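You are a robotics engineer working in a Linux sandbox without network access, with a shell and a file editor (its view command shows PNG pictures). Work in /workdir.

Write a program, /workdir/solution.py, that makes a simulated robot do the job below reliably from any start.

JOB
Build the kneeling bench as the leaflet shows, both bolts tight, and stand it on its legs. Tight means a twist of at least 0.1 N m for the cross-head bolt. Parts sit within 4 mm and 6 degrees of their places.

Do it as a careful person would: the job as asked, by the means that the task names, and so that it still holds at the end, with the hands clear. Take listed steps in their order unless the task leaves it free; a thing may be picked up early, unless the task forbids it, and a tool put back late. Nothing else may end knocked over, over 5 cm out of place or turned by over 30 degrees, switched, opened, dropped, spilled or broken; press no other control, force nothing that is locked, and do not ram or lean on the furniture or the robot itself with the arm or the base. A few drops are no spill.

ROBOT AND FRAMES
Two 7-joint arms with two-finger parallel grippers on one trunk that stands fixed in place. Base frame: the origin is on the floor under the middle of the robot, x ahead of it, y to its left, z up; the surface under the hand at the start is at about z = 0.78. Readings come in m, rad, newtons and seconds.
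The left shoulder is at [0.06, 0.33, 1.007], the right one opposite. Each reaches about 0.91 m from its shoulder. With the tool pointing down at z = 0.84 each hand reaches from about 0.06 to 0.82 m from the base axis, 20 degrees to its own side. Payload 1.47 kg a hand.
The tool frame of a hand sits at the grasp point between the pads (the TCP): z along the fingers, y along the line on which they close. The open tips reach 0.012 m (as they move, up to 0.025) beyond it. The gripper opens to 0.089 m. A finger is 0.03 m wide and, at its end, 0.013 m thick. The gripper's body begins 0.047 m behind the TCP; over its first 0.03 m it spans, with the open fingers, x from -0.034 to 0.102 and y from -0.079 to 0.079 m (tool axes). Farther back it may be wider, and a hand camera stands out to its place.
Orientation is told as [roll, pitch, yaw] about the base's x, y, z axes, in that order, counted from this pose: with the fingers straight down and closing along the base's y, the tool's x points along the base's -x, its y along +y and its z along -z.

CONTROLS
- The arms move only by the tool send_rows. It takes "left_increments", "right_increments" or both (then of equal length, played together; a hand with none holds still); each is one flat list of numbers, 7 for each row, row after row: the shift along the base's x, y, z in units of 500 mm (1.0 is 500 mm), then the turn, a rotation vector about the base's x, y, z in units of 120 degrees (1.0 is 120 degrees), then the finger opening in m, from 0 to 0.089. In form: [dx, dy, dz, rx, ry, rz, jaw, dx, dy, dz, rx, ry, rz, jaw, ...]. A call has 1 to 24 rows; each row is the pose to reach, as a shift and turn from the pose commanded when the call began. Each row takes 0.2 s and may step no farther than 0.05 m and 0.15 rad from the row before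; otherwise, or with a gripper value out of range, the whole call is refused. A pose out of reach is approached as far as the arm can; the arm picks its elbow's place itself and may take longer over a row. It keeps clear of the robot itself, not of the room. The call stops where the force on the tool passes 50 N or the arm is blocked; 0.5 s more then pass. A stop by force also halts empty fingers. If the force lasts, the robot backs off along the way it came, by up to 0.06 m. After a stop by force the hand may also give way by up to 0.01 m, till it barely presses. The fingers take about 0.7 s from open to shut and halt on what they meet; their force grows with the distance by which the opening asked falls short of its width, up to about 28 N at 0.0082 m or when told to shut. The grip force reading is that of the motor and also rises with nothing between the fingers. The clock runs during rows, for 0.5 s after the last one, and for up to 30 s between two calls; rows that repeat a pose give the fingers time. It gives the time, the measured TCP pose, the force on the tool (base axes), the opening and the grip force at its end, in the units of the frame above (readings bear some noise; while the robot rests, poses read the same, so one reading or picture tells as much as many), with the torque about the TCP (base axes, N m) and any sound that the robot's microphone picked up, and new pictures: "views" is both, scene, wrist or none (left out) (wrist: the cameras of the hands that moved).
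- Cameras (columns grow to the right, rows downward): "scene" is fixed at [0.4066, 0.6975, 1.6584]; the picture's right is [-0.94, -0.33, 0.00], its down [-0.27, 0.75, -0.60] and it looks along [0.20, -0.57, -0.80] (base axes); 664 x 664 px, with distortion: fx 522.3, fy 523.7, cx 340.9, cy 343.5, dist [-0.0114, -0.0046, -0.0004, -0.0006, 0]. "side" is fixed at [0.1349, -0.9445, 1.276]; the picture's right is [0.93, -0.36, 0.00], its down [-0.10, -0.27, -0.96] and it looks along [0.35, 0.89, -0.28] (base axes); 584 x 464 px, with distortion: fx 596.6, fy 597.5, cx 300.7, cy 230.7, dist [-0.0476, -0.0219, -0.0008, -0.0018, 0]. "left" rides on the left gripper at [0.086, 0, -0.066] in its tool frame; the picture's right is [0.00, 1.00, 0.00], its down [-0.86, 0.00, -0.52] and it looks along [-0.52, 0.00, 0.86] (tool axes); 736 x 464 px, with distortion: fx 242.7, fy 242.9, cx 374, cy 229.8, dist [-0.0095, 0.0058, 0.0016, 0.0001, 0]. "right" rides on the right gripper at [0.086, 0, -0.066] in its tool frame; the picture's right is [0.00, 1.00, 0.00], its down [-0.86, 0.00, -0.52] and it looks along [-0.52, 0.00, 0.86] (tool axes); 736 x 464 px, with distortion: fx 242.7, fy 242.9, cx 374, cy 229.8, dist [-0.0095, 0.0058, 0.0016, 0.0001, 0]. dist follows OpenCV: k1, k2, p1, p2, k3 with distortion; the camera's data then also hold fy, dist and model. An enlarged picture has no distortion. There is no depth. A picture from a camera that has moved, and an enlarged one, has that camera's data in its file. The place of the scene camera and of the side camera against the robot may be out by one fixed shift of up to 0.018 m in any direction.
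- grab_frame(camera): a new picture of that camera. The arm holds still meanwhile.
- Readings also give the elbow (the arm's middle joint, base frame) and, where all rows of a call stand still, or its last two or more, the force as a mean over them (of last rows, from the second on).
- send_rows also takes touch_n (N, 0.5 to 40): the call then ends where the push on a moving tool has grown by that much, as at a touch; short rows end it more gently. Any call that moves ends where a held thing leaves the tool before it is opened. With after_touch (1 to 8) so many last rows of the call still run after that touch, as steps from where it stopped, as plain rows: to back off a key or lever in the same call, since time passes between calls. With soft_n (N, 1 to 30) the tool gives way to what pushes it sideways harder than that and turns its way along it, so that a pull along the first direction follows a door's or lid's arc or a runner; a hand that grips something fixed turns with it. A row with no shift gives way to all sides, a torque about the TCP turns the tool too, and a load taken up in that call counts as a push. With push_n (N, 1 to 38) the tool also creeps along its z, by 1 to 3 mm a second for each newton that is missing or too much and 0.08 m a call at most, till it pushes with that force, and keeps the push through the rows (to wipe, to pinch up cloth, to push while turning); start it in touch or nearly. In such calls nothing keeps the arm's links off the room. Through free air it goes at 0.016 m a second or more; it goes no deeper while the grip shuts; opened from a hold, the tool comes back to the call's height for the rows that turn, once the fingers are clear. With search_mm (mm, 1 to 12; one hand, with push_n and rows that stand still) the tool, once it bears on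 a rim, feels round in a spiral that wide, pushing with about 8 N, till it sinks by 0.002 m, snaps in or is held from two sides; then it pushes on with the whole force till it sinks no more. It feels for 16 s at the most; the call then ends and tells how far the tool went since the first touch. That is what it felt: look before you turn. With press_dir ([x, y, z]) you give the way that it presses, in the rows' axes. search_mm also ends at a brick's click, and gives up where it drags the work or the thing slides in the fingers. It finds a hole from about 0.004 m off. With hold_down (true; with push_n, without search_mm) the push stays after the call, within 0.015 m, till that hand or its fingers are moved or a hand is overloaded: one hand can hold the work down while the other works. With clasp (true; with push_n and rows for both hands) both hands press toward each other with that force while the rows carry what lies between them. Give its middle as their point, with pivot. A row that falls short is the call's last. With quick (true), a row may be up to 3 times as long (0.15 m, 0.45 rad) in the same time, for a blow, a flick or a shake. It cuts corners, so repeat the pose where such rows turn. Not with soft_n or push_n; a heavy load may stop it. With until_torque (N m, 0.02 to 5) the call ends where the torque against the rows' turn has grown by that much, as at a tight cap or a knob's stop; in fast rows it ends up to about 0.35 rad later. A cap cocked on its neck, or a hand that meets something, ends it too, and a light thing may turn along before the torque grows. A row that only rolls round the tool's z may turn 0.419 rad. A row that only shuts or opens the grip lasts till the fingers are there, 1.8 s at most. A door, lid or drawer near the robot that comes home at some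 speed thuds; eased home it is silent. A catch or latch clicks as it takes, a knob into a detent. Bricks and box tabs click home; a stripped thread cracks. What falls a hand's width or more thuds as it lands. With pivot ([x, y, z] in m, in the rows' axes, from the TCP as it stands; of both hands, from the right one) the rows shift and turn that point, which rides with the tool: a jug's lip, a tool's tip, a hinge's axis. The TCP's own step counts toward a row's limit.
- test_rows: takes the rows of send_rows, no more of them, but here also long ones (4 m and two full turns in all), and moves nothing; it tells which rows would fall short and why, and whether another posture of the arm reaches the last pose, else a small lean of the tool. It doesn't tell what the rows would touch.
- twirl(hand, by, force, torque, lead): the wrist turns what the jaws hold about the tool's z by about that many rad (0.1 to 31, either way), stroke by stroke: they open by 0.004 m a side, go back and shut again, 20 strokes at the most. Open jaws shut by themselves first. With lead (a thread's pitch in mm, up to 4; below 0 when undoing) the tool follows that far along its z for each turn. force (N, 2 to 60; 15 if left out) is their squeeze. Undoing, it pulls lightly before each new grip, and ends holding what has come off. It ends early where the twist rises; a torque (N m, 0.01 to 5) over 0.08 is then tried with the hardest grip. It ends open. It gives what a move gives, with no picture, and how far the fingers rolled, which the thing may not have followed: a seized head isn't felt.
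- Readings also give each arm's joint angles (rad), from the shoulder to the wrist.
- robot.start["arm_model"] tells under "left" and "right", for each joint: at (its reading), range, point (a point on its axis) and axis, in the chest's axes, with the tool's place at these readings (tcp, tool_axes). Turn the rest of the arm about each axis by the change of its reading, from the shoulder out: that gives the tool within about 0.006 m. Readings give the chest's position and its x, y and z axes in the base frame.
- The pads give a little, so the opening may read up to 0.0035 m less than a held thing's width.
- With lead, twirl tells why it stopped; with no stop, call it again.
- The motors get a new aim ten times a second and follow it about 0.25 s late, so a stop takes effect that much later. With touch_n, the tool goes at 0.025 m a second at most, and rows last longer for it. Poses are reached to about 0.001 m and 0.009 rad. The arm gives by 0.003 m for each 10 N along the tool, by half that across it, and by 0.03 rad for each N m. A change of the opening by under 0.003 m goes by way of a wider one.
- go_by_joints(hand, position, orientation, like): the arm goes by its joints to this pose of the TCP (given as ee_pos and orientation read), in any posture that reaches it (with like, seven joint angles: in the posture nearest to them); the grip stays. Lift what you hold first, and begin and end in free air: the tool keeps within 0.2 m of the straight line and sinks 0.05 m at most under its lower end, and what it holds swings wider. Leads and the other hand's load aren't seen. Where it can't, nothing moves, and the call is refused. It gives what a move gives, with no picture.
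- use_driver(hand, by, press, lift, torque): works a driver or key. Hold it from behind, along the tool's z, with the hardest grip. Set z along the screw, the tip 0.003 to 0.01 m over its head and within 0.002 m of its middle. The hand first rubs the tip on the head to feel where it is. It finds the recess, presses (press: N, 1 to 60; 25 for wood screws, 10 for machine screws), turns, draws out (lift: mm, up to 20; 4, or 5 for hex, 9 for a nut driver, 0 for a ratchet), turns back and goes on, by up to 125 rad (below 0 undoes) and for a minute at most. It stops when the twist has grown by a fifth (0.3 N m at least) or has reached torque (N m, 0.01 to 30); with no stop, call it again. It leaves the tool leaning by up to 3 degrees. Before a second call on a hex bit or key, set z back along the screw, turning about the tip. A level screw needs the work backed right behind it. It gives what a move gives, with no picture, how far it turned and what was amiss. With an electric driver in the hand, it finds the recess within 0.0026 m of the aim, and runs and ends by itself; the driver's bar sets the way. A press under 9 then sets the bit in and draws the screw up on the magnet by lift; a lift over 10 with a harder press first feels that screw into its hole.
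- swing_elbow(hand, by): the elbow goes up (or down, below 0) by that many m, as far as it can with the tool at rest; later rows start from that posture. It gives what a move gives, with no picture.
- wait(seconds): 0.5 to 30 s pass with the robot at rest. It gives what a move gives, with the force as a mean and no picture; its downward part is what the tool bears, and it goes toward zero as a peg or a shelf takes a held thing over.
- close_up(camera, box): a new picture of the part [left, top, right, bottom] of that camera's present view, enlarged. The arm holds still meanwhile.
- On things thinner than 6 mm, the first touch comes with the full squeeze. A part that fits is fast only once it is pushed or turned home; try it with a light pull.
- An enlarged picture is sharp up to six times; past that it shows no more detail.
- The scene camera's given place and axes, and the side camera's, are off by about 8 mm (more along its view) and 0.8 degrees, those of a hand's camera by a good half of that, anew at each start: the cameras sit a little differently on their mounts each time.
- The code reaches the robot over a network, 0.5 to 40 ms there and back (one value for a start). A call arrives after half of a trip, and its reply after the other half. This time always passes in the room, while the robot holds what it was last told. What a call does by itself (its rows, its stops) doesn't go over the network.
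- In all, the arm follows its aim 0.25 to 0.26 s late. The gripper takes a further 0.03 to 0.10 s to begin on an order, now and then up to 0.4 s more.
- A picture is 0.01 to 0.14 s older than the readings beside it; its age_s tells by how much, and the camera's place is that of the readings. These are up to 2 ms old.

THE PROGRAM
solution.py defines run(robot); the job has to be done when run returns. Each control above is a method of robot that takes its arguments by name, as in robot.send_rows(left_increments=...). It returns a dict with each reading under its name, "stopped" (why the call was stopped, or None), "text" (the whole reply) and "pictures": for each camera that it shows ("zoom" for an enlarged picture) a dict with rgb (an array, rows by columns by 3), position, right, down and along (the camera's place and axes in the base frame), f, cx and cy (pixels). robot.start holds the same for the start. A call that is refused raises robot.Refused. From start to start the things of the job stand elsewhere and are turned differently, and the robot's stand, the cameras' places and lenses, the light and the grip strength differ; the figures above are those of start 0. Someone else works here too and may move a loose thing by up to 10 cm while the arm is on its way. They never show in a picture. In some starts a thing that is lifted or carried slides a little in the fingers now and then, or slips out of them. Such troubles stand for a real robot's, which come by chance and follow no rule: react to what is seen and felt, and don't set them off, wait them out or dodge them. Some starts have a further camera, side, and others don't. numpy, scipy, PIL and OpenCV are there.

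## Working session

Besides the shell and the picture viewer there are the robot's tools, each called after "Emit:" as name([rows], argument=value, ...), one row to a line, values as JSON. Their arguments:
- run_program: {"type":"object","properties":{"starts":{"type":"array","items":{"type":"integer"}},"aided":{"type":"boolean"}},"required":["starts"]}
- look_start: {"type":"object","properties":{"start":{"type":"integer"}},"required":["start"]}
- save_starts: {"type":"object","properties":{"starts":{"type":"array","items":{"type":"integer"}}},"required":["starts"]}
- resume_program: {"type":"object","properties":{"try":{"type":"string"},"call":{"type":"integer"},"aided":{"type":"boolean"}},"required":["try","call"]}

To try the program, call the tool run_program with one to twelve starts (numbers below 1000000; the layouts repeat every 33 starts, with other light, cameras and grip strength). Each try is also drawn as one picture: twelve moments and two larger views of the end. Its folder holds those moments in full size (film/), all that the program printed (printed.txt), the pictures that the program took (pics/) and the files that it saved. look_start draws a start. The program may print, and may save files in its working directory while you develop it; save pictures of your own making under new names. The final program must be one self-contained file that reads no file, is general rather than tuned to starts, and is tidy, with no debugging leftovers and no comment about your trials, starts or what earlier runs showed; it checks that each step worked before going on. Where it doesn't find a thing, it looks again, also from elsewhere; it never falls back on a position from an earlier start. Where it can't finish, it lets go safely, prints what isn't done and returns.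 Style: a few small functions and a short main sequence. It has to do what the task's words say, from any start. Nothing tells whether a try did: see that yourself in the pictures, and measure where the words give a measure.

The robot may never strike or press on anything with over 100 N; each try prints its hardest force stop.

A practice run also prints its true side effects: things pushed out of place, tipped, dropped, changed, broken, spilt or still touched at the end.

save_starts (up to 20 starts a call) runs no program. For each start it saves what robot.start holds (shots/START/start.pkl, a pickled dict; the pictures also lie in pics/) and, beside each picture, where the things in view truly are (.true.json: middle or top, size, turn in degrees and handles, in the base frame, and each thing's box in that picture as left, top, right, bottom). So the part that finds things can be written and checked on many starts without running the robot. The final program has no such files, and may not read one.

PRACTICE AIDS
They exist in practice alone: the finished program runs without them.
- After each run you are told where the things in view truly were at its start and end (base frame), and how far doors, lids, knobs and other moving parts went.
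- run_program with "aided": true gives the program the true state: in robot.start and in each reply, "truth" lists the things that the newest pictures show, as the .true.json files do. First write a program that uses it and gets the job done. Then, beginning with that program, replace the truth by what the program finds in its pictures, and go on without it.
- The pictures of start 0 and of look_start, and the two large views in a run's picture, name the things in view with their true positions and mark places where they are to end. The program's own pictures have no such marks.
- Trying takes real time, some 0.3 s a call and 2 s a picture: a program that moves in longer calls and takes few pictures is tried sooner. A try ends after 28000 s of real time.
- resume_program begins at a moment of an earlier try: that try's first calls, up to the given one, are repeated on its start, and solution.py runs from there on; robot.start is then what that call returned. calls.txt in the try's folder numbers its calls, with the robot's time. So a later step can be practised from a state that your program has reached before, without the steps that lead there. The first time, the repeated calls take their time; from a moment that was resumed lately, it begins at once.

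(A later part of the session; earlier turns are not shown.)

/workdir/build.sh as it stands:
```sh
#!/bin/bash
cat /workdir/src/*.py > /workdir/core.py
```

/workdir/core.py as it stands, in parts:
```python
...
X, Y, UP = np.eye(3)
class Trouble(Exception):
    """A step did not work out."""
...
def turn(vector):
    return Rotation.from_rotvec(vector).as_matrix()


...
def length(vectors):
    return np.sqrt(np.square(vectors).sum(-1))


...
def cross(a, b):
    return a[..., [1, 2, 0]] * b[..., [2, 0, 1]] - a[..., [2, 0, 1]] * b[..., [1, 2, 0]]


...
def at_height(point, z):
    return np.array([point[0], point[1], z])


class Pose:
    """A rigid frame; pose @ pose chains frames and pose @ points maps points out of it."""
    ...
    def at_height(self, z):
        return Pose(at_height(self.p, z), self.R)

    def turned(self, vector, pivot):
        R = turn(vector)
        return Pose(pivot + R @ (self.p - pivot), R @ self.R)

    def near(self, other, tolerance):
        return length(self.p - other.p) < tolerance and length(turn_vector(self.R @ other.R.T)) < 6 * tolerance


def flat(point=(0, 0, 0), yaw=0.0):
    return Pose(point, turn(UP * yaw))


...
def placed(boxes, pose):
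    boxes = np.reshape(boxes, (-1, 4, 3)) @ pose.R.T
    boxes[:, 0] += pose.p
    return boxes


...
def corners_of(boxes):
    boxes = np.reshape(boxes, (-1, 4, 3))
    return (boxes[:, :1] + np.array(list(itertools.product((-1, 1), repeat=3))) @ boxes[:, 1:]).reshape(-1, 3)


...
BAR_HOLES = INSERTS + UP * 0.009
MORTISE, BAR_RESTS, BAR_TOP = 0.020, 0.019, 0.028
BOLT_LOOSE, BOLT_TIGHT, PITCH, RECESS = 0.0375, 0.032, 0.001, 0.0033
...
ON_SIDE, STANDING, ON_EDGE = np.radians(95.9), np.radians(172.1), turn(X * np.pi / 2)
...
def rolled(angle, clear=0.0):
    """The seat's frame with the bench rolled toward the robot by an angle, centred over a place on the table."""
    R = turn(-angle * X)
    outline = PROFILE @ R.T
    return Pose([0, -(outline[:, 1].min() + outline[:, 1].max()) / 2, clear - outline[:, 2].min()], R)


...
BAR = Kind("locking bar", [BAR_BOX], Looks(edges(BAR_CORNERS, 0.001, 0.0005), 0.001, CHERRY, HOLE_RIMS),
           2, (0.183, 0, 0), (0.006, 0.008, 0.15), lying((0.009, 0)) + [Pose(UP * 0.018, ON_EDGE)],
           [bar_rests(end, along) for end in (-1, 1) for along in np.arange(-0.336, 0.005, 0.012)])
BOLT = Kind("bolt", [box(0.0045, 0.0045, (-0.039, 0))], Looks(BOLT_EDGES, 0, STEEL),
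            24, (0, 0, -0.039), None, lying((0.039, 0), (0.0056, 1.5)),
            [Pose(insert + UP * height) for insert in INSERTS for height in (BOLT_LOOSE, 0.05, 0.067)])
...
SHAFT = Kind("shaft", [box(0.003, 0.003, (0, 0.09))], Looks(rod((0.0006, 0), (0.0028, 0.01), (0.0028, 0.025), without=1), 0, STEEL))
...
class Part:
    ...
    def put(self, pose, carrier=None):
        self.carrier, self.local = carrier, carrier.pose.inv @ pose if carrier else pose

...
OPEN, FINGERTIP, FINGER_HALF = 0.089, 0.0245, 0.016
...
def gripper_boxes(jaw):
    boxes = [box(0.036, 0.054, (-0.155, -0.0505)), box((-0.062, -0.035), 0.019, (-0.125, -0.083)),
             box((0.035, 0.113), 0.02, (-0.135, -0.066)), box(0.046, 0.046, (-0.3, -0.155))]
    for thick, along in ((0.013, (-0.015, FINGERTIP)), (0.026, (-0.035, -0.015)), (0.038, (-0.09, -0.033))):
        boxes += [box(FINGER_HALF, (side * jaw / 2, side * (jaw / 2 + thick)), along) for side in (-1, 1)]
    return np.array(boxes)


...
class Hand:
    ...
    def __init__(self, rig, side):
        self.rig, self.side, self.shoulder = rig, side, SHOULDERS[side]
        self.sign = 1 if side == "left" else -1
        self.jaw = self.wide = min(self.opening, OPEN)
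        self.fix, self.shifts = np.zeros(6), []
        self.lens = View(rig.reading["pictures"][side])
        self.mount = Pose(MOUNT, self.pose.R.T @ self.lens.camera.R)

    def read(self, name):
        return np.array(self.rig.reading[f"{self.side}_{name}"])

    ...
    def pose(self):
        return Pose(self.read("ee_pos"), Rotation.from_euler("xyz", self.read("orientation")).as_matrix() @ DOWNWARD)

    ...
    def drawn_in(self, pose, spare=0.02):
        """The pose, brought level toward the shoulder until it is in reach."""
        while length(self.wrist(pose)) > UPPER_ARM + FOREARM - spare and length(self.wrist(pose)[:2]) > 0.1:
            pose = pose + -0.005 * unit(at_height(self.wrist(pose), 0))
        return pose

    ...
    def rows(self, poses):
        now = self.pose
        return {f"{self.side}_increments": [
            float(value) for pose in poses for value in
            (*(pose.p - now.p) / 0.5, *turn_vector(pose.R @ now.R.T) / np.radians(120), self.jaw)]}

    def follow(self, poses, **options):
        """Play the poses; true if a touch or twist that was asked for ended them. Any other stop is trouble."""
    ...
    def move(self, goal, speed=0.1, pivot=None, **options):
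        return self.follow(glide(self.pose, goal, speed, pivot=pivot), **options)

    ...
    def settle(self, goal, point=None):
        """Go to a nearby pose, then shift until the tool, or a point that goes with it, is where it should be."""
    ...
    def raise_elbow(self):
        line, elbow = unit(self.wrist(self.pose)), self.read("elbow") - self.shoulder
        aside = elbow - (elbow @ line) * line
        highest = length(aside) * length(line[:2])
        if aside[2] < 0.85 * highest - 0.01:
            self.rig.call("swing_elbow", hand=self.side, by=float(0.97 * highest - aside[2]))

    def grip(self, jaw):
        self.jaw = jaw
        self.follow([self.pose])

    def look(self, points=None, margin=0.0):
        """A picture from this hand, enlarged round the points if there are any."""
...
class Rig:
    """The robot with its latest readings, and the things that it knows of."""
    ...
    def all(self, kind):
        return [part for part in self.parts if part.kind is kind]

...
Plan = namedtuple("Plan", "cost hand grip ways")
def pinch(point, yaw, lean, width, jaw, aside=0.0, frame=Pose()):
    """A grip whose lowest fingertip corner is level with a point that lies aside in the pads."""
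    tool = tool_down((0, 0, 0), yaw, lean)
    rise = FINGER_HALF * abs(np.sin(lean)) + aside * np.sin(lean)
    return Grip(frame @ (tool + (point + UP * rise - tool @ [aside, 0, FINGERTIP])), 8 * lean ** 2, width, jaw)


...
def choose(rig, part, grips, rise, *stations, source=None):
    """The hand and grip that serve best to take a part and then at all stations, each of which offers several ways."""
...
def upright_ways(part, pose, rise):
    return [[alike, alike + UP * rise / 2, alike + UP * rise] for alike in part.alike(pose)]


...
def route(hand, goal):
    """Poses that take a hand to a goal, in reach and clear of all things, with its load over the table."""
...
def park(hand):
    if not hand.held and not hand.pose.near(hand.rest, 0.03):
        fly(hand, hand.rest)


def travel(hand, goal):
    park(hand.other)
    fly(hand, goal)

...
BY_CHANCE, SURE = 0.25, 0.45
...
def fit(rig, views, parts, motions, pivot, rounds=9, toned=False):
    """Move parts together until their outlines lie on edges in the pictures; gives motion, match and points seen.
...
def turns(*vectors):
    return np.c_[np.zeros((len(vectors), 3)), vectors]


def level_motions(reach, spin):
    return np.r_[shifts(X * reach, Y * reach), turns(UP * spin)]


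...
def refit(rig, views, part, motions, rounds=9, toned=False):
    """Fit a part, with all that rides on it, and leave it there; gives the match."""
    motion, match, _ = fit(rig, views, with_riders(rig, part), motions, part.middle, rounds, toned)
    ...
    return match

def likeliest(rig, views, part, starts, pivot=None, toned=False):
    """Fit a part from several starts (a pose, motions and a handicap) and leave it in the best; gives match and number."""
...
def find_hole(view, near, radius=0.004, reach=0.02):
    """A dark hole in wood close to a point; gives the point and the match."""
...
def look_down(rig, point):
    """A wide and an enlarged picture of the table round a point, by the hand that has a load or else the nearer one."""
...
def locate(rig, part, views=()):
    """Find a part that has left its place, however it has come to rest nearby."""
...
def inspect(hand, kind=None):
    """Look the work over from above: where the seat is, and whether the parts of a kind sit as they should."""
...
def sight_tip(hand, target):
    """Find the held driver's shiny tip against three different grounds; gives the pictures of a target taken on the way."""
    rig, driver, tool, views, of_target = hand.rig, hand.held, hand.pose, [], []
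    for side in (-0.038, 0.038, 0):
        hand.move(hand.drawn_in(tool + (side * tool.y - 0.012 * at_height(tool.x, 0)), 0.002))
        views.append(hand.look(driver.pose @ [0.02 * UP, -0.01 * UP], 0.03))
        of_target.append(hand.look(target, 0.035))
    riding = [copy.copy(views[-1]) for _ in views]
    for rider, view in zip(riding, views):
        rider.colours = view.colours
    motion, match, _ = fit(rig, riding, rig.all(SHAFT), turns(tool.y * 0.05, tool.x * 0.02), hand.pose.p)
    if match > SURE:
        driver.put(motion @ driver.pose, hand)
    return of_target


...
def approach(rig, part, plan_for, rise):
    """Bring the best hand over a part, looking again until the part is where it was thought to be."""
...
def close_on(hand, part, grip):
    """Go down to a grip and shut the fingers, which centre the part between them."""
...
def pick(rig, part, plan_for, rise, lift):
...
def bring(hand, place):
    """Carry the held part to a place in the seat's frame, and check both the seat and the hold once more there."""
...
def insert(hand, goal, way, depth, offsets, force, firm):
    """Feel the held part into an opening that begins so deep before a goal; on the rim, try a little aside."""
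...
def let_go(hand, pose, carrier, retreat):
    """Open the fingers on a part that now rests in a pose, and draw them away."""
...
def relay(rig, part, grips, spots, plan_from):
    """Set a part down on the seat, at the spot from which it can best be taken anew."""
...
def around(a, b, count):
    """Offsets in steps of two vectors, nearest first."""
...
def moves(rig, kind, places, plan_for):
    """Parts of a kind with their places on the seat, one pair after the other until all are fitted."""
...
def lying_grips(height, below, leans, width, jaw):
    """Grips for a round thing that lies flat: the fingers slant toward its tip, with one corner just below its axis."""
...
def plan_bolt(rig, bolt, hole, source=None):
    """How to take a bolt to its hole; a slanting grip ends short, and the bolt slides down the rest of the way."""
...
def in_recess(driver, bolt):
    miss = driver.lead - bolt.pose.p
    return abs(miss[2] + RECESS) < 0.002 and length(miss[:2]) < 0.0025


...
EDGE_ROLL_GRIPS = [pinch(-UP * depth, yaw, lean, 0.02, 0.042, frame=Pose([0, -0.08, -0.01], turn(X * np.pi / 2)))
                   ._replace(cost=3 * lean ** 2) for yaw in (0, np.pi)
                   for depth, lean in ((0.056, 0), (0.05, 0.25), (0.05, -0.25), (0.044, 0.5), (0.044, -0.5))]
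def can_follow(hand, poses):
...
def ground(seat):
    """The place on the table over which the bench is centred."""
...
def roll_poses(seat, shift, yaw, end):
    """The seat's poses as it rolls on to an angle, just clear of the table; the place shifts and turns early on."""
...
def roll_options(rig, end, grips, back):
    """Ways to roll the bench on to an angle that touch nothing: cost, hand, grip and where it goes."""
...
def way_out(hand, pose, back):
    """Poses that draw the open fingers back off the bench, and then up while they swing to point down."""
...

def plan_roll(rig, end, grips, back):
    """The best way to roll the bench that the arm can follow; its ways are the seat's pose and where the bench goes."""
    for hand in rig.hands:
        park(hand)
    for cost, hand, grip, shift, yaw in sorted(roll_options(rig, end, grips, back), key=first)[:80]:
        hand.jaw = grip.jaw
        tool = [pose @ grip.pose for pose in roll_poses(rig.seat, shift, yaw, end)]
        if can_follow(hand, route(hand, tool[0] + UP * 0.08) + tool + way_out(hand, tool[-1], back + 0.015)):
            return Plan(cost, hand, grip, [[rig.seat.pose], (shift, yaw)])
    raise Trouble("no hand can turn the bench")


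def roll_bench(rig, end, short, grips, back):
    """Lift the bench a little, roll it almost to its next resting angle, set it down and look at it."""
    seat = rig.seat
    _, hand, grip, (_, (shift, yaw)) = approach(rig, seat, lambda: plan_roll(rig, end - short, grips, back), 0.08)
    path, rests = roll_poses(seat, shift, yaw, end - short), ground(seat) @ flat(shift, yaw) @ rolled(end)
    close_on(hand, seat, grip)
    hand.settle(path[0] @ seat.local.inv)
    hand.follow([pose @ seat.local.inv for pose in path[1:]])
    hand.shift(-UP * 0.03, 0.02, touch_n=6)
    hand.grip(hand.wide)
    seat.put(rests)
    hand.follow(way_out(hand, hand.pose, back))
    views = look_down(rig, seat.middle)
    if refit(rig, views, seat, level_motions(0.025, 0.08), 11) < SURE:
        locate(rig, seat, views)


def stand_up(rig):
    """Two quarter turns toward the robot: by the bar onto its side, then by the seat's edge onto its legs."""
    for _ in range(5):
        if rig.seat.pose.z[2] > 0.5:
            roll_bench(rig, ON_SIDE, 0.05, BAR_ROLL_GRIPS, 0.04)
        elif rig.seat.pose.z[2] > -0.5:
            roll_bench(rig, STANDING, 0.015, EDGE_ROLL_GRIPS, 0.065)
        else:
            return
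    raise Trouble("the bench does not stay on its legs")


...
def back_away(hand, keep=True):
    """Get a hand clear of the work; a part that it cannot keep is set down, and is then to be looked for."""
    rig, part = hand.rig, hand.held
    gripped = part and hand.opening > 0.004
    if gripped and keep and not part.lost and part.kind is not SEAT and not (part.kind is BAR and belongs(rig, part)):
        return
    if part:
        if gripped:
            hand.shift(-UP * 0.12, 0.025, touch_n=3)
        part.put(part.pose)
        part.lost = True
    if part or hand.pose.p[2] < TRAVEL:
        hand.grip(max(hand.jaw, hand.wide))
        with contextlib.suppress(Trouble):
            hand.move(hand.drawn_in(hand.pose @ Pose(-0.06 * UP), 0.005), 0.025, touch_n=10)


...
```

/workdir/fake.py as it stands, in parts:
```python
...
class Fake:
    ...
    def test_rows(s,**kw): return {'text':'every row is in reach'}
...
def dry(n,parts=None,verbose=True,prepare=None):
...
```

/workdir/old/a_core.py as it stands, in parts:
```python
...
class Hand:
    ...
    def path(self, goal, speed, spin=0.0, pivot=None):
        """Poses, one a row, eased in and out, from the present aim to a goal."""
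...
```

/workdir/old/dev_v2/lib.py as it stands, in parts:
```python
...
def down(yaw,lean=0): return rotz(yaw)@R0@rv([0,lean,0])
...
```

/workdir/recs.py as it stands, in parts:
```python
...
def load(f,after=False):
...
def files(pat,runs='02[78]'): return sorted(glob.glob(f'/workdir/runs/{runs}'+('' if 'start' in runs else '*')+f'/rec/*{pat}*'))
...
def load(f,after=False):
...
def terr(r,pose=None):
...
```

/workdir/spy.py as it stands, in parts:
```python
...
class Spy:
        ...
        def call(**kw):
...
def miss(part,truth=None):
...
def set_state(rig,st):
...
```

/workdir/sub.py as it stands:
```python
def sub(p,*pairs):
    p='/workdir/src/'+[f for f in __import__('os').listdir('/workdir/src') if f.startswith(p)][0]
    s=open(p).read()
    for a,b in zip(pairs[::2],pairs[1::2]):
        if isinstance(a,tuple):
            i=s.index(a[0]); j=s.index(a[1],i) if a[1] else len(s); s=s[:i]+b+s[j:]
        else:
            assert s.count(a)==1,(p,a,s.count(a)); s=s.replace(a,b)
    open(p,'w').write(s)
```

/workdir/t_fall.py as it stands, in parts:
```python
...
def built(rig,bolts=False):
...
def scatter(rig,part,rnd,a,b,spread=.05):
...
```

```bash
cd /workdir; cat fake.py t_fall.py | cut -c1-260; cat hooks.py | cut -c1-200 | head -40
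```

```text
"""kinematic dry run of the planner on saved layouts"""
import sys,pickle,time,traceback
import numpy as np, core
from core import *
from lay import things
from scipy.spatial.transform import Rotation as Ro
def from_truth(t):
    n=t['name']; c=np.array(t['centre']); y=np.radians(t.get('yaw',0))
    if n=='bench seat':
        y=y if np.sin(y)>0 else y+np.pi
        return Part(SEAT,flat(at_height(c,SEAT_TOP),y))
    if n=='bench leg': return Part(LEG,flat(at_height(c,LEG_FOOT),y+np.pi))
    if n=='locking bar': return Part(BAR,flat(at_height(c,TABLE+.009),y))
    if n=='cross-head bolt': return Part(BOLT,flat(at_height(c,TABLE+.039),0))
    if n=='electric cross screwdriver': return Part(POWER_DRIVER,flat(at_height(c,DRIVER_TIP),y))
    if n=='cross screwdriver': return Part(DRIVER,flat(at_height(c,DRIVER_TIP),y))
    if n=='tool block': return Part(TOOL_BLOCK,flat(at_height(c,TABLE),y))
    if n=='leg holder': return Part(HOLDER,flat(at_height(c,TABLE),y))
def complete(parts):
    k=lambda K:[p for p in parts if p.kind is K]
    seat=k(SEAT)[0].pose
    if not k(POWER_DRIVER): parts+= [Part(POWER_DRIVER,(seat@flat([.36,0,0])).at_height(DRIVER_TIP)),Part(DRIVER,(seat@flat([.36,-.083,0])).at_height(DRIVER_TIP))]
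    if not k(TOOL_BLOCK):
        a,b=k(POWER_DRIVER)[0].pose.p,k(DRIVER)[0].pose.p; parts.append(Part(TOOL_BLOCK,flat(at_height((a+b)/2,TABLE),heading(b-a))))
    if not k(HOLDER):
        a,b=sorted(k(LEG),key=lambda l:-(l.pose.p@seat.x)); d=unit(b.pose.p-a.pose.p); parts.append(Part(HOLDER,flat(at_height(a.pose.p+.06*d,TABLE),heading(d))))
    return parts
class Fake:
    def __init__(s,n):
        s.start=pickle.load(open(f'shots/{n}/start.pkl','rb')); s.r=dict(s.start); s.t=0; s.calls=0; s.trace=[]
    def send_rows(s,touch_n=None,until_torque=None,push_n=None,press_dir=None,**kw):
        for h in s.rig.hands:
            inc=kw.get(h.side+'_increments')
            if inc is None: continue
            inc=np.reshape(inc,(-1,7)); assert len(inc)<=24
            P=h.pose; prev=P
            for r in inc:
                Q=Pose(P.p+r[:3]*.5,turn(r[3:6]*np.radians(120))@P.R)
                assert length(Q.p-prev.p)<=.05 and length(turn_vector(Q.R@prev.R.T))<=(.419 if length(Q.p-prev.p)<.002 and length(Q.z-prev.z)<.03 else .15),('step',length(Q.p-prev.p)); prev=Q
                assert h.spare_reach(Q)>-.003,('reach',h.side,Q.p)
                s.trace.append((h.side,Q))
            s.r=dict(s.r); s.r[h.side+'_ee_pos']=list(Q.p); s.r[h.side+'_orientation']=list(Ro.from_matrix(Q.R@DOWNWARD).as_euler('xyz'))
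            s.r[h.side+'_opening']=r[6] if r[6]>0 else s.width
            q=list(s.r[h.side+'_joint angles']); q[6]=h.sign*h.roll(Q); s.r[h.side+'_joint angles']=q
            s.t+=len(inc)*.2+.5; s.calls+=1
        s.r['stopped']=None; s.r['text']=''
        return s.r
    def test_rows(s,**kw): return {'text':'every row is in reach'}
def surveyed(n):
    import glob,spy
    for f in sorted(glob.glob(f'/workdir/runs/*_start{n}/rec/*survey*'))[::-1]:
        P=[Part(spy.KINDS[k],Pose(p,R)) for k,p,R,c in pickle.load(open(f,'rb'))['after']['parts'][1:] if k not in('bit','shaft')]
        if len(P)==11: return P
def dry(n,parts=None,verbose=True,prepare=None):
    f=Fake(n); rig=Rig(f); f.rig=rig; out=[]
    rig.parts+=parts or surveyed(n) or complete([p for p in map(from_truth,{(t['name'],tuple(np.round(t['centre'],2))):t for t in things(n)}.values()) if p])
    d=rig.one(DRIVER); rig.parts.append(Part(SHAFT,d.pose)); rig.one(SHAFT).put(d.pose,d); rig.driver_home=d.pose
    for name in 'sight sight_held sight_seat'.split(): setattr(core,name,lambda *a:None)
    core.Hand.look=lambda *a:None
    core.Hand.raise_elbow=lambda s:None; core.refit=lambda *a,**k:1.; core.seat_stays=lambda h:True; core.find_in_bench=lambda *a:True; core.agreed=lambda v,f,near,l:near; core.find_hole=lambda v,near,*a:(near,0)
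    def sight_tip(hand,target):
        tool=hand.pose
        for side in (-.038,.038,0): hand.move(hand.drawn_in(tool+(side*tool.y-.012*at_height(tool.x,0)),.002))
    core.sight_tip=sight_tip; core.feel=lambda h,spot,lift:(h.shift(at_height(spot-h.held.lead,0)),h.shift(spot-h.held.lead),h.shift(UP*lift))
    def screw(hand,bolt,yaw):
        G=flat(bolt.pose.p,yaw)@hand.held.local.inv; hand.follow(glide(hand.pose,G,.2,hand.spin_to(G))); turn_driver(hand,bolt,np.pi,1,8); hand.held.put(hand.held.pose.at_height(.829),hand); return True
    core.screw=screw
    def close_on(hand,part,grip):
        f.width=grip.width; P=part.pose@grip.pose
        out.append(f"{part.kind.name[:3]}:{hand.side[0]} ln{np.arccos(min(1,-P.z[2])):.2f} r{hand.roll(P):.1f} s{hand.spare_reach(P)*1000:.0f}")
        old(hand,part,grip)
    old=dry.close_on; core.close_on=close_on
    t=time.time(); rig.front=rig.one(SEAT).pose
    try:
        for h in rig.hands: h.move(h.drawn_in(h.pose.at_height(max(h.pose.p[2],1.1))))
        if prepare: prepare(rig)
        for name,step in STEPS[1:]: step(rig)
        finish(rig)
        res='ok'
    except Exception as e:
        res='FAIL '+repr(e)+(traceback.format_exc()[-600:] if not isinstance(e,Trouble) else str([f.name for f in traceback.extract_tb(e.__traceback__)][1:]))
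    if verbose: print(n,res,f't={f.t:.0f} calls={f.calls} cpu={time.time()-t:.0f}',' | '.join(out) if verbose>1 or res!='ok' else '',flush=True)
    return res
dry.close_on=core.close_on
if __name__=='__main__':
    for n in map(int,sys.argv[1:]): dry(n)
import fake,core,sys,numpy as np
from core import *
ALL=core.STEPS
def built(rig,bolts=False):
    s=rig.seat
    for l,slot in zip(rig.all(LEG),SLOTS): l.put(s.pose@Pose(slot),s)
    rig.one(BAR).put(s.pose@bar_rests(-1,0),s)
    if bolts:
        for b,i in zip(rig.all(BOLT),INSERTS): b.put(s.pose@Pose(i+UP*BOLT_TIGHT),s)
def scatter(rig,part,rnd,a,b,spread=.05):
    boxes=rig.boxes(part)
    for _ in range(3000):
        p=a+(b-a)*rnd.uniform()+rnd.normal(size=3)*spread; top=rnd.choice([TABLE,SEAT_TOP,TABLE+.03]); rest=part.kind.rests[0 if what=='bar' else -1 if part.kind is not LEG else rnd.integers(1,3)]
        pose=flat(at_height(p,top),rnd.uniform(0,7))@rest; pose=pose+at_height(p-pose@part.kind.boxes[0][0],0)
        g=gaps(placed(part.kind.boxes,pose),boxes); c=at_height(pose@part.kind.boxes[0][0],top-.004)
        if g.min()>-.002 and gaps(placed(box(.001,.001,.001),Pose(c)),boxes).min()<0 and (rig.seat.pose.inv@c)[1]<.08: part.put(pose); return (rig.seat.pose.inv@part.middle).round(2),round(heading(pose.z),1)
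what=sys.argv[1]
for n in map(int,sys.argv[2:]):
    rnd=np.random.default_rng(n); info=[]
    def prepare(rig):
        s=rig.seat
        if what=='bolt':
            built(rig); b=rig.all(BOLT)[0]; info.append(scatter(rig,b,rnd,b.pose.p,s.pose.p)); fake.STEPS=(None,ALL[3])
        if what=='driver':
            built(rig,True); rig.tight=rig.all(BOLT); b=rig.one(DRIVER); info.append(scatter(rig,b,rnd,b.pose.p,s.pose.p)); fake.STEPS=(None,ALL[4])
        if what=='leg':
            b=rig.all(LEG)[0]; info.append(scatter(rig,b,rnd,b.pose.p,s.pose.p)); fake.STEPS=(None,ALL[1])
        if what=='edge': core.locate=lambda rig,b:b.put(flat(at_height(b.pose.p,b.pose.p[2]-.012),heading(b.pose.x)))
        if what in('bar','edge'):
            built(rig); b=rig.one(BAR); info.append(scatter(rig,b,rnd,s.pose@[.3,-.1,0],s.pose@[-.3,-.1,0],.08)); fake.STEPS=(None,ALL[2])
        if what=='bench':
            built(rig,True); s.put(flat(at_height(s.pose@[0,-.04,0],TABLE),heading(s.pose.x))@rolled(.21)); fake.STEPS=(None,ALL[5])
        print(*info,end=' ')
        if what=='driver':
            G=LYING_DRIVER_GRIPS
            print('pick',''.join(str(int(choose(rig,b,[g],.06).hand is not None)) for g in G),'put',''.join(str(int(choose(rig,b,[g],.06,upright_ways(b,rig.driver_home,.09),source=rig.driver_home).hand is not None)) for g in G),'top',''.join(str(int(choose(rig
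    fake.dry(n%33,verbose=2,prepare=prepare)
import watch,spy,core,builtins,glob,os,re,random
from spy import *
START=int(re.search(r'start(\d+)',os.getcwd()).group(1)) if '/runs/' in os.getcwd() else 0
def quick_start(rig):
    f=[f for f in sorted(glob.glob(f'/workdir/runs/*_start{START}/rec/*survey*')) if os.getcwd() not in f][-1]
    for hand in rig.hands: hand.move(hand.drawn_in(hand.pose.at_height(max(hand.pose.p[2], 1.1))))
    set_state(rig,pickle.load(open(f,'rb'))['after'])
    if rig.driver_home is None:
        d=rig.one(DRIVER); rig.driver_home=d.pose
        if not rig.all(SHAFT): rig.parts.append(Part(SHAFT,d.pose)); rig.one(SHAFT).put(d.pose,d)
    for h in rig.hands:
        h.jaw=OPEN
        for k in range(3): h.look()
def use_quick_start():
    if not [f for f in glob.glob(f'/workdir/runs/*_start{START}/rec/*survey*') if os.getcwd() not in f]: return
    def get_ready(rig):
        if rig.driver_home is None: quick_start(rig)
    core.STEPS=(('finding',get_ready),)+core.STEPS[1:]
def drop(hand,poses):
    """opens the fingers during the last rows"""
    hand.follow(poses[:-2]); hand.jaw=hand.wide; hand.follow(poses[-2:]); hand.rig.call('wait',seconds=1.); hand.jaw=0; hand.follow([hand.pose])
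def measure_twist(rig):
    hd=rig.one(HAND_DRIVER); bolts=rig.all(BOLT)
    plan=choose(rig,hd,[pinch(UP*.135,0,l,.027,.05) for l in (0,)],.075,*[upright_ways(b,flat(b.pose.p),.03) for b in bolts[:1]])
    if plan.hand is None: bolts=bolts[::-1]; plan=choose(rig,hd,[pinch(UP*.135,0,0,.027,.05)],.075,*[upright_ways(b,flat(b.pose.p),.03) for b in bolts[:1]])
    h=plan.hand; h.jaw=.05; hd.put(plan.ways[0][0]); travel(h,hd.pose@plan.grip.pose+UP*.075); h.look()
    T=lambda n:[t for t in spy.SPY.truth if t['name']==n]
    hd.put(Pose(at_height(T('cross screwdriver')[0]['centre'],DRIVER_TIP),hd.pose.R)); home=hd.pose
    close_on(h,hd,plan.grip); h.shift(UP*.085)
    for b in bolts:
        goal=flat(b.pose.p+UP*.03,heading(plan.ways[1][0].x))
        if strain(h,[goal@hd.local.inv],.05,h.obstacles(hd))==np.inf: continue
        travel(h,goal@hd.local.inv); h.look()
        tb=true_of(b); td=T('cross screwdriver')[0]
        h.settle(h.pose+(at_height(np.subtract(tb['centre'],td['centre']),0)-UP*.022)); h.shift(-UP*.02,.02,touch_n=3); out=[]; y0=tb['yaw']; a0=tool_yaw(h.pose)
        m0=None
        for k in range(22):
            h.follow([h.pose.turned(-UP*.03*(j+1),h.pose.p) for j in range(4)],push_n=18); r=rig.reading; h.look(); m=r[h.side+'_moment'][2]; d=(y0-true_of(b)['yaw'])%360
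            log('tw',np.degrees(wrap(a0-tool_yaw(h.pose))).round(),d,r[h.side+'_moment'],h.pose.p[2]); out.append(f"{d:.0f}/{m:.2f}")
            if 12<d<180: break
```

```bash
cd /workdir; export OMP_NUM_THREADS=1; python - <<'EOF'
from sub import sub
sub('g',('def set_bolts','def rolling'),'''def drop_in(hand, place):
    """Feel the held bolt into a hole of the bar, as far as the fingers stay above the bar, and let it slide down."""
    bolt, seat = hand.held, hand.rig.seat
    mouth = seat.pose @ at_height(place.p, BAR_TOP)
    seen, match = find_hole(hand.look(mouth, 0.03), mouth, 0.003, 0.005)
    goal = seat.pose @ place + (seen - mouth) * (match > 0.8)
    lowest = corners_of(placed(gripper_boxes(hand.wide), goal @ bolt.local.inv))[:, 2].min()
    goal += UP * np.clip(mouth[2] + 0.0015 - lowest, 0, mouth[2] - 0.006 - (goal @ BOLT.lead)[2])
    offsets = around(0.0018 * cross(hand.pose.y, UP), 0.001 * hand.pose.y, 13)
    insert(hand, goal, -UP, mouth[2] - (goal @ BOLT.lead)[2], offsets, 2.5, 4)
    let_go(hand, seat.pose @ place.at_height(BOLT_LOOSE), seat, UP * 0.05)


def set_bolts(rig):
    """Both bolts go through the bar's holes onto the inserts; one that lies awkwardly is first laid on the seat."""
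    seat = rig.seat
    holes = [at_height(hole, BOLT_LOOSE) for hole in rig.one(BAR).local @ BAR_HOLES]
    spots = [flat([0, y, 0], yaw) @ BOLT.rests[1] + 0.02 * flat(yaw=yaw).x for y in (0.052, -0.052) for yaw in (0, np.pi)]
    for bolt, hole in moves(rig, BOLT, holes, functools.partial(plan_bolt, rig)):
        if plan_bolt(rig, bolt, hole).hand is None:
            relay(rig, bolt, STRAY_BOLT_GRIPS, spots, functools.partial(plan_bolt, rig, bolt, hole))
        plan = pick(rig, bolt, lambda: plan_bolt(rig, bolt, hole), 0.05, 0.03)
        hand, place = plan.hand, seat.pose.inv @ plan.ways[1][0]
        bring(hand, place.at_height(BOLT_LOOSE + 0.04))
        drop_in(hand, place)
        inspect(hand, BOLT)


''','''DRIVER_GRIPS = [pinch(''','''STRAY_BOLT_GRIPS = (lying_grips(-0.0025, 0.0037, (-0.6, -0.3, 0.3), 0.011, 0.018)
                    + lying_grips(-0.033, 0.0017, (-0.6, -0.3, 0.3, 0.6), 0.006, 0.012)
                    + lying_grips(-0.02, 0.0025, (-0.3, 0.01, 0.3), 0.006, 0.012)
                    + [pinch(-0.0022 * UP, yaw, lean, 0.039, 0.046, aside, Pose(-0.0195 * UP, turn(-Y * 1.5)))
                       for yaw in ACROSS for lean, aside in ((0, 0), (0, 0.011), (0, -0.011), (0.4, -0.012), (-0.4, 0.012))])
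DRIVER_GRIPS = [pinch(''')
EOF
./build.sh; cat > t_lie.py <<'EOF'
import fake,core,sys,numpy as np,functools
from core import *
from multiprocessing import Pool
sys.argv=sys.argv[:1]+['bolt']
import t_fall
def one(n):
    out=[]
    def prepare(rig):
        rnd=np.random.default_rng(n); t_fall.built(rig); b=rig.all(BOLT)[0]; src=b.pose.p; s=rig.seat
        holes=[at_height(h,BOLT_LOOSE) for h in rig.one(BAR).local@BAR_HOLES]
        spots=[flat([0, y, 0], yaw) @ BOLT.rests[1] + 0.02 * flat(yaw=yaw).x for y in (0.052, -0.052) for yaw in (0, np.pi)]
        out.append('spots '+' '.join(''.join('01'[plan_bolt(rig,b,h,s.pose@sp).hand is not None] for sp in spots) for h in holes))
        for k in range(8):
            info=t_fall.scatter(rig,b,rnd,src if k%2 else s.pose@[.09,0,0],s.pose@[-.09,0,0],.04)
            if any(plan_bolt(rig,b,h).hand for h in holes): out.append('D'); continue
            P=[choose(rig,b,STRAY_BOLT_GRIPS,.06,upright_ways(b,s.pose@sp,.05)) for sp in spots[:2]]
            p=min(P,key=first)
            out.append(f'r{[g is p.grip for g in STRAY_BOLT_GRIPS].index(True)}' if p.hand else f'X{info[0]},{info[1]}')
        raise KeyboardInterrupt
    try: fake.dry(n,prepare=prepare)
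    except KeyboardInterrupt: pass
    return n,*out
with Pool(2) as P:
    for l in P.imap(one,[0,1,2,3,4,5,6,7,12,13,17,19]): print(*l,flush=True)
EOF
time timeout 500 python t_lie.py
```

```text
0 spots 1111 1111 X[ 0.01 -0.01  0.  ],0.6 D D r29 r10 X[-0.05  0.01  0.  ],0.2 X[-0.14 -0.    0.  ],3.0 r11
1 spots 1011 1011 X[0.01 0.03 0.  ],2.0 r10 r19 D D r29 X[-0.11 -0.03  0.  ],0.9 X[-0.1  -0.02  0.  ],-0.3
2 spots 1111 1111 X[0.03 0.02 0.  ],-1.2 X[ 0.11 -0.03  0.  ],-1.0 X[-0.02 -0.01  0.  ],-0.8 r24 D X[ 0.15 -0.26 -0.02],1.8 X[-0.1   0.01  0.  ],-1.7 X[-0.04 -0.01  0.  ],-1.1
3 spots 1111 1111 D D r20 D X[-0.03 -0.    0.  ],-2.3 D X[0.08 0.03 0.  ],2.8 D
4 spots 1111 1111 X[-0.01  0.01  0.  ],2.6 D X[-0.11  0.01  0.  ],0.3 D X[ 0.03 -0.    0.  ],-3.0 r24 X[-0.08  0.01  0.  ],-0.6 D
5 spots 1111 1111 r11 X[ 0.11 -0.03  0.  ],0.7 r18 D D D r11 X[ 0.03 -0.02  0.  ],-0.5
6 spots 1111 1111 D r11 D r4 r10 X[-0.08 -0.02  0.  ],-1.9 r11 D
7 spots 1111 1111 X[ 0. -0.  0.],0.7 X[-0.05  0.03  0.  ],2.5 X[-0.03  0.    0.  ],-1.8 X[-0.13 -0.05  0.  ],2.8 X[-0.11  0.01  0.  ],2.9 X[-0.13  0.01  0.  ],2.4 X[-0.11 -0.02  0.  ],-0.6 r11
12 spots 1111 1111 r28 D X[-0.05  0.01  0.  ],0.3 D X[-0.03 -0.01  0.  ],0.3 r29 X[-0.02 -0.02  0.  ],-1.4 D
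13 spots 1111 1111 r11 X[-0.01 -0.03  0.  ],-2.1 D D X[ 0.01 -0.    0.  ],0.2 D X[ 0.03 -0.    0.  ],-1.9 X[-0.06 -0.    0.  ],2.0
17 spots 1111 1111 X[-0.1  -0.03  0.  ],-2.3 X[ 0.02 -0.02  0.  ],1.4 X[0.01 0.03 0.  ],-2.4 D X[0.1  0.05 0.  ],1.7 D r10 X[-0.03 -0.    0.  ],0.2
19 spots 1111 1111 X[ 0.06 -0.01  0.  ],-1.3 X[ 0.12 -0.06  0.  ],0.6 X[-0.08  0.01  0.  ],0.4 X[0.03 0.02 0.  ],3.1 D X[-0.04 -0.01  0.  ],0.6 D X[ 0.12 -0.02  0.  ],1.4
real	2m40.760s
user	5m6.816s
sys	0m0.459s
```

```bash
cd /workdir; ls runs/051_start199/rec | tail -5; cat > solution.py <<'EOF'
import sys; sys.path.insert(0,'/workdir')
import watch, spy, core, pickle, glob
from spy import *
def run(robot):
    spy.SPY=Spy(robot); rig=Rig(spy.SPY)
    for hand in rig.hands: hand.move(hand.drawn_in(hand.pose.at_height(max(hand.pose.p[2], 1.1))))
    st=pickle.load(open(glob.glob('/workdir/runs/051_start199/rec/069_*')[0],'rb'))['state']
    set_state(rig,st)
    for h in rig.hands: h.jaw=OPEN
    seat=rig.seat; end=STANDING-0.015
    plan=plan_roll(rig,end,EDGE_ROLL_GRIPS,0.065); _,hand,grip,(_,(shift,yaw))=plan
    print(hand.side,grip.pose.p,shift,yaw,hand.read('elbow'))
    tool=[p@grip.pose for p in roll_poses(seat,shift,yaw,end)]
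    travel(hand,tool[0]+UP*.08)
    poses=tool+way_out(hand,tool[-1],0.065)
    def test():
        sparse = [poses[round(k)] for k in np.linspace(0, len(poses) - 1, 24)]
        print('elbow',hand.read('elbow'),hand.read('joint angles'),robot.test_rows(**hand.rows(sparse))['text'][:150])
    test()
    for by in (-.04,-.04,-.04,.2):
        rig.call('swing_elbow',hand=hand.side,by=by); test()
    hand.move(tool[0]); test()
    done=0
    for by in (-.04,-.04,-.04,None):
        try:
            k=int(np.argmin([length(p.p-hand.pose.p)+.1*length(p.z-hand.pose.z) for p in poses])); print('from',k,len(tool),len(poses),hand.read('elbow'))
            hand.follow(poses[k:]); print('through',hand.read('elbow')); break
        except Trouble as t:
            print(t,rig.reading['text'][:200])
            if by: rig.call('swing_elbow',hand=hand.side,by=by)
EOF
```

```text
065_held_driver.pkl
066_bit_driver.pkl
067_sight_driver.pkl
068_sight_seat.pkl
069_sight_seat.pkl
```

Emit:
run_program(starts=[199], aided=true)

```text
start 199: the program ran to its end; ended at 48 s after 55 calls; force stops 0; side effects: none; picture: runs/052_start199/film.png
truly, at the start (base frame, m): bench seat middle [0.308, -0.177, 0.79], turned -88.0 degrees; bench leg middle [0.516, -0.075, 0.881], turned -91.0 degrees; bench leg middle [0.515, -0.145, 0.881], turned 89.0 degrees; locking bar middle [0.596, 0.088, 0.789], turned -3.0 degrees; cross-head bolt middle [0.438, -0.012, 0.799], turned -157.0 degrees; cross-head bolt middle [0.482, -0.262, 0.799], turned 70.0 degrees; electric cross screwdriver middle [0.352, 0.173, 0.939], turned 0.0 degrees; way bar (green end pushed in: it drives in; red: o middle [0.352, 0.169, 0.888], slid to 0.005 (shut -0.005, open 0.005);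 cross screwdriver middle [0.435, 0.175, 0.881], turned 0.0 degrees; electric cross screwdriver shaft middle [0.352, 0.174, 0.835], turned to 0.0 degrees (shut 0.0, open 360.0); leg holder middle [0.515, -0.135, 0.795], turned -91.0 degrees; tool block middle [0.394, 0.174, 0.815], turned 0.0 degrees; flaxseed eye pillow middle [0.526, -0.625, 0.792]; rolled green yoga mat middle [0.775, -0.389, 0.841]
truly, at the end (base frame, m): bench seat middle [0.308, -0.177, 0.79], turned -88.0 degrees; bench leg middle [0.516, -0.075, 0.881], turned -91.0 degrees; bench leg middle [0.515, -0.145, 0.881], turned 89.0 degrees; locking bar middle [0.596, 0.088, 0.789], turned -3.0 degrees; cross-head bolt middle [0.438, -0.012, 0.799], turned -157.0 degrees; cross-head bolt middle [0.482, -0.262, 0.799], turned 70.0 degrees; electric cross screwdriver middle [0.352, 0.173, 0.939], turned 0.0 degrees; way bar (green end pushed in: it drives in; red: o middle [0.352, 0.169, 0.888], slid to 0.005 (shut -0.005, open 0.005); cross screwdriver middle [0.435, 0.175, 0.881], turned 0.0 degrees; leg holder middle [0.515, -0.135, 0.795], turned -91.0 degrees; tool block middle [0.394, 0.174, 0.815], turned 0.0 degrees
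truly, parts that move: way bar (green end pushed in: it drives in; red: o slides from -5 (shut) to 5 (open) mm: 5 at the start, 5 to 5 on the way, 5 at the end; electric cross screwdriver shaft turns from 0 (shut) to 360 (open) degrees: 0 at the start, 0 to 0 on the way, 0 at the end; left prop table drawer slides from 0 (shut) to 705 (open) mm: 0 at the start, 0 to 0 on the way, 0 at the end
right [ 0.0061 -0.0577 -0.01  ] [ 0.04 -0.02  0.  ] 0 [-0.0083 -0.279   1.2964]
elbow [-0.0156 -0.3179  1.2958] [ 0.141 -0.414  0.419  2.314 -0.11   1.246 -1.004] every row is in reach
elbow [-0.0626 -0.2163  1.2542] [-0.492 -0.679  0.904  2.309  0.258  1.274 -1.344] every row is in reach
elbow [-0.0705 -0.1564  1.211 ] [-0.719 -0.902  1.011  2.29   0.482  1.368 -1.553] every row is in reach
elbow [-0.0702 -0.1219  1.1768] [-0.829 -1.044  1.033  2.274  0.6    1.45  -1.667] every row is in reach
elbow [-0.0228 -0.3117  1.2944] [ 0.065 -0.431  0.483  2.316 -0.077  1.241 -1.033] every row is in reach
elbow [ 0.0029 -0.305   1.2987] [ 0.058 -0.335  0.527  2.477 -0.119  1.004 -0.944] every row is in reach
from 0 29 52 [ 0.0029 -0.305   1.2987]
through [-0.0271 -0.4652  1.2535]
```

```bash
cd /workdir; export OMP_NUM_THREADS=1; python - <<'EOF'
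from sub import sub
sub('g',('def plan_roll','def stand_up'),'''def plan_roll(rig, end, grips, back):
    """The best untried way to roll the bench that the arm can follow; its ways are the seat's pose and where it goes."""
    for hand in rig.hands:
        park(hand)
        hand.raise_elbow()
    for cost, hand, grip, shift, yaw in sorted(roll_options(rig, end, grips, back), key=first)[:120]:
        hand.jaw = grip.jaw
        tool = [pose @ grip.pose for pose in roll_poses(rig.seat, shift, yaw, end)]
        if any(tool[-1].near(pose, 0.01) for pose in hand.tried):
            continue
        if can_follow(hand, route(hand, tool[0] + UP * 0.08) + tool + way_out(hand, tool[-1], back + 0.01)):
            return Plan(cost, hand, grip, [[rig.seat.pose], (shift, yaw)])
    for hand in rig.hands:
        hand.tried.clear()
    raise Trouble("no hand can turn the bench")


def carry_over(hand, poses):
    """Take the held bench through some poses; where the arm cannot go on, bring it back the way it came."""
    try:
        hand.follow(poses)
    except Trouble:
        if hand.opening > 0.004:
            hand.follow(poses[np.argmax([pose.z @ hand.pose.z for pose in poses])::-1])
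        raise


def roll_bench(rig, end, short, grips, back):
    """Lift the bench a little, roll it almost to its next resting angle, set it down and look at it."""
    seat = rig.seat
    _, hand, grip, (_, (shift, yaw)) = approach(rig, seat, lambda: plan_roll(rig, end - short, grips, back), 0.08)
    path, rests = roll_poses(seat, shift, yaw, end - short), ground(seat) @ flat(shift, yaw) @ rolled(end)
    hand.tried.append(path[-1] @ grip.pose)
    if not can_follow(hand, [pose @ grip.pose for pose in path] + [hand.tried[-1] + -UP * 0.015]):
        raise Trouble("the arm cannot follow the bench")
    close_on(hand, seat, grip)
    hand.settle(path[0] @ seat.local.inv)
    carry_over(hand, [pose @ seat.local.inv for pose in path[1:]])
    hand.shift(-UP * 0.03, 0.02, touch_n=6)
    hand.grip(hand.wide)
    seat.put(rests)
    hand.follow(way_out(hand, hand.pose, back))
    views = look_down(rig, seat.middle)
    if refit(rig, views, seat, level_motions(0.025, 0.08), 11) < SURE:
        locate(rig, seat, views)


''','length(miss[:2]) < 0.0025','length(miss[:2]) < 0.0045')
sub('c','self.fix, self.shifts = np.zeros(6), []','self.fix, self.shifts, self.tried = np.zeros(6), [], []')
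sub('h','''        if gripped:
            hand.shift(-UP * 0.12, 0.025, touch_n=3)
''','''        if gripped:
            with contextlib.suppress(Trouble):
                hand.shift(-UP * 0.12, 0.025, touch_n=3)
''')
sub('f',('    motion, match, _ = fit(rig, riding','    return of_target'),'''    shaft, swings = rig.one(SHAFT), turns(tool.y * 0.05, tool.x * 0.02)
    starts = [(driver.pose.turned(tool.y * pitch, hand.pose.p), swings, abs(pitch)) for pitch in (0, 0.08, -0.08)]
    if likeliest(rig, riding, shaft, starts, hand.pose.p)[0] > SURE:
        driver.put(shaft.pose, hand)
    shaft.put(driver.pose, driver)
''')
EOF
./build.sh; sed -n '/def near/,/^$/p' core.py; cat > t_tip.py <<'EOF'
from recs import *
import sys,copy
from multiprocessing import Pool
def one(f):
    r=load(f); a=load(f,True); p=r['part']; h=r['hand']; rig=r['rig']
    if len(r['views'])<6: return
    rig.reading=a['rig'].reading; old=a['part'].pose; before=p.pose; tool=h.pose
    rig.one(SHAFT).put(p.pose,p)
    V=r['views'][0:6:2]; riding=[copy.copy(V[-1]) for _ in V]
    for q,v in zip(riding,V): q.colours=v.colours
    shaft, swings = rig.one(SHAFT), turns(tool.y * 0.05, tool.x * 0.02)
    starts = [(p.pose.turned(tool.y * pitch, h.pose.p), swings, abs(pitch)) for pitch in (0, 0.08, -0.08)]
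    m,k=likeliest(rig, riding, shaft, starts, h.pose.p); new=shaft.pose if m>SURE else before
    try: e,_,t=terr(r,new); eo,_,_=terr(r,old)
    except ValueError: return
    tl=lambda P:np.degrees(np.arccos(min(1,P.z[2])))
    if length(new.p-old.p)>.002 or m<.5: return f"{f.split('/')[-3][1:]} {f.split('/')[-1][:3]} q{m:.2f} k{k} tip moved {length(new.p-old.p)*1000:.0f} err old {eo.round(0)} new {e.round(0)} tilt {tl(old):.0f}>{tl(new):.0f} true {t['tilt']}"
if __name__=='__main__':
    F=[f for pat in sys.argv[1:] for f in files('bit_driver',pat)]
    with Pool(2) as P:
        for l in P.imap(one,F):
            if l: print(l)
    print(len(F))
EOF
time python t_tip.py '05[01]'
```

```text
    def near(self, other, tolerance):
        return length(self.p - other.p) < tolerance and length(turn_vector(self.R @ other.R.T)) < 6 * tolerance

50_start169 058 q0.67 k2 tip moved 13 err old [ 1.  1. -0.] new [-3. -2. -1.] tilt 8>3 true 1
51_start199 056 q0.63 k2 tip moved 8 err old [3. 1. 0.] new [ 1. -0.  0.] tilt 0>3 true 3
51_start217 065 q0.64 k2 tip moved 9 err old [ 1.  2. -3.] new [-1. -1. -2.] tilt 0>3 true 3
51_start217 075 q0.65 k2 tip moved 13 err old [-0. -1.  0.] new [-1. -6.  0.] tilt 0>4 true 9
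51_start217 078 q0.65 k2 tip moved 16 err old [-1.  1.  1.] new [-2. -6.  1.] tilt 1>5 true 9
51_start217 081 q0.65 k2 tip moved 15 err old [-1.  2.  1.] new [-1. -5.  1.] tilt 0>6 true 9
51_start217 084 q0.66 k2 tip moved 14 err old [-1.  0.  1.] new [-1. -5.  1.] tilt 1>5 true 9
51_start217 087 q0.66 k2 tip moved 14 err old [-0.  1.  1.] new [-1. -5.  1.] tilt 0>5 true 8
51_start217 092 q0.60 k2 tip moved 14 err old [ 0. -1.  1.] new [4. 4. 1.] tilt 1>5 true 9
51_start217 096 q0.70 k2 tip moved 10 err old [-0. -1.  1.] new [-2. -4.  1.] tilt 1>5 true 8
43
real	0m9.875s
user	0m15.973s
sys	0m0.886s
```

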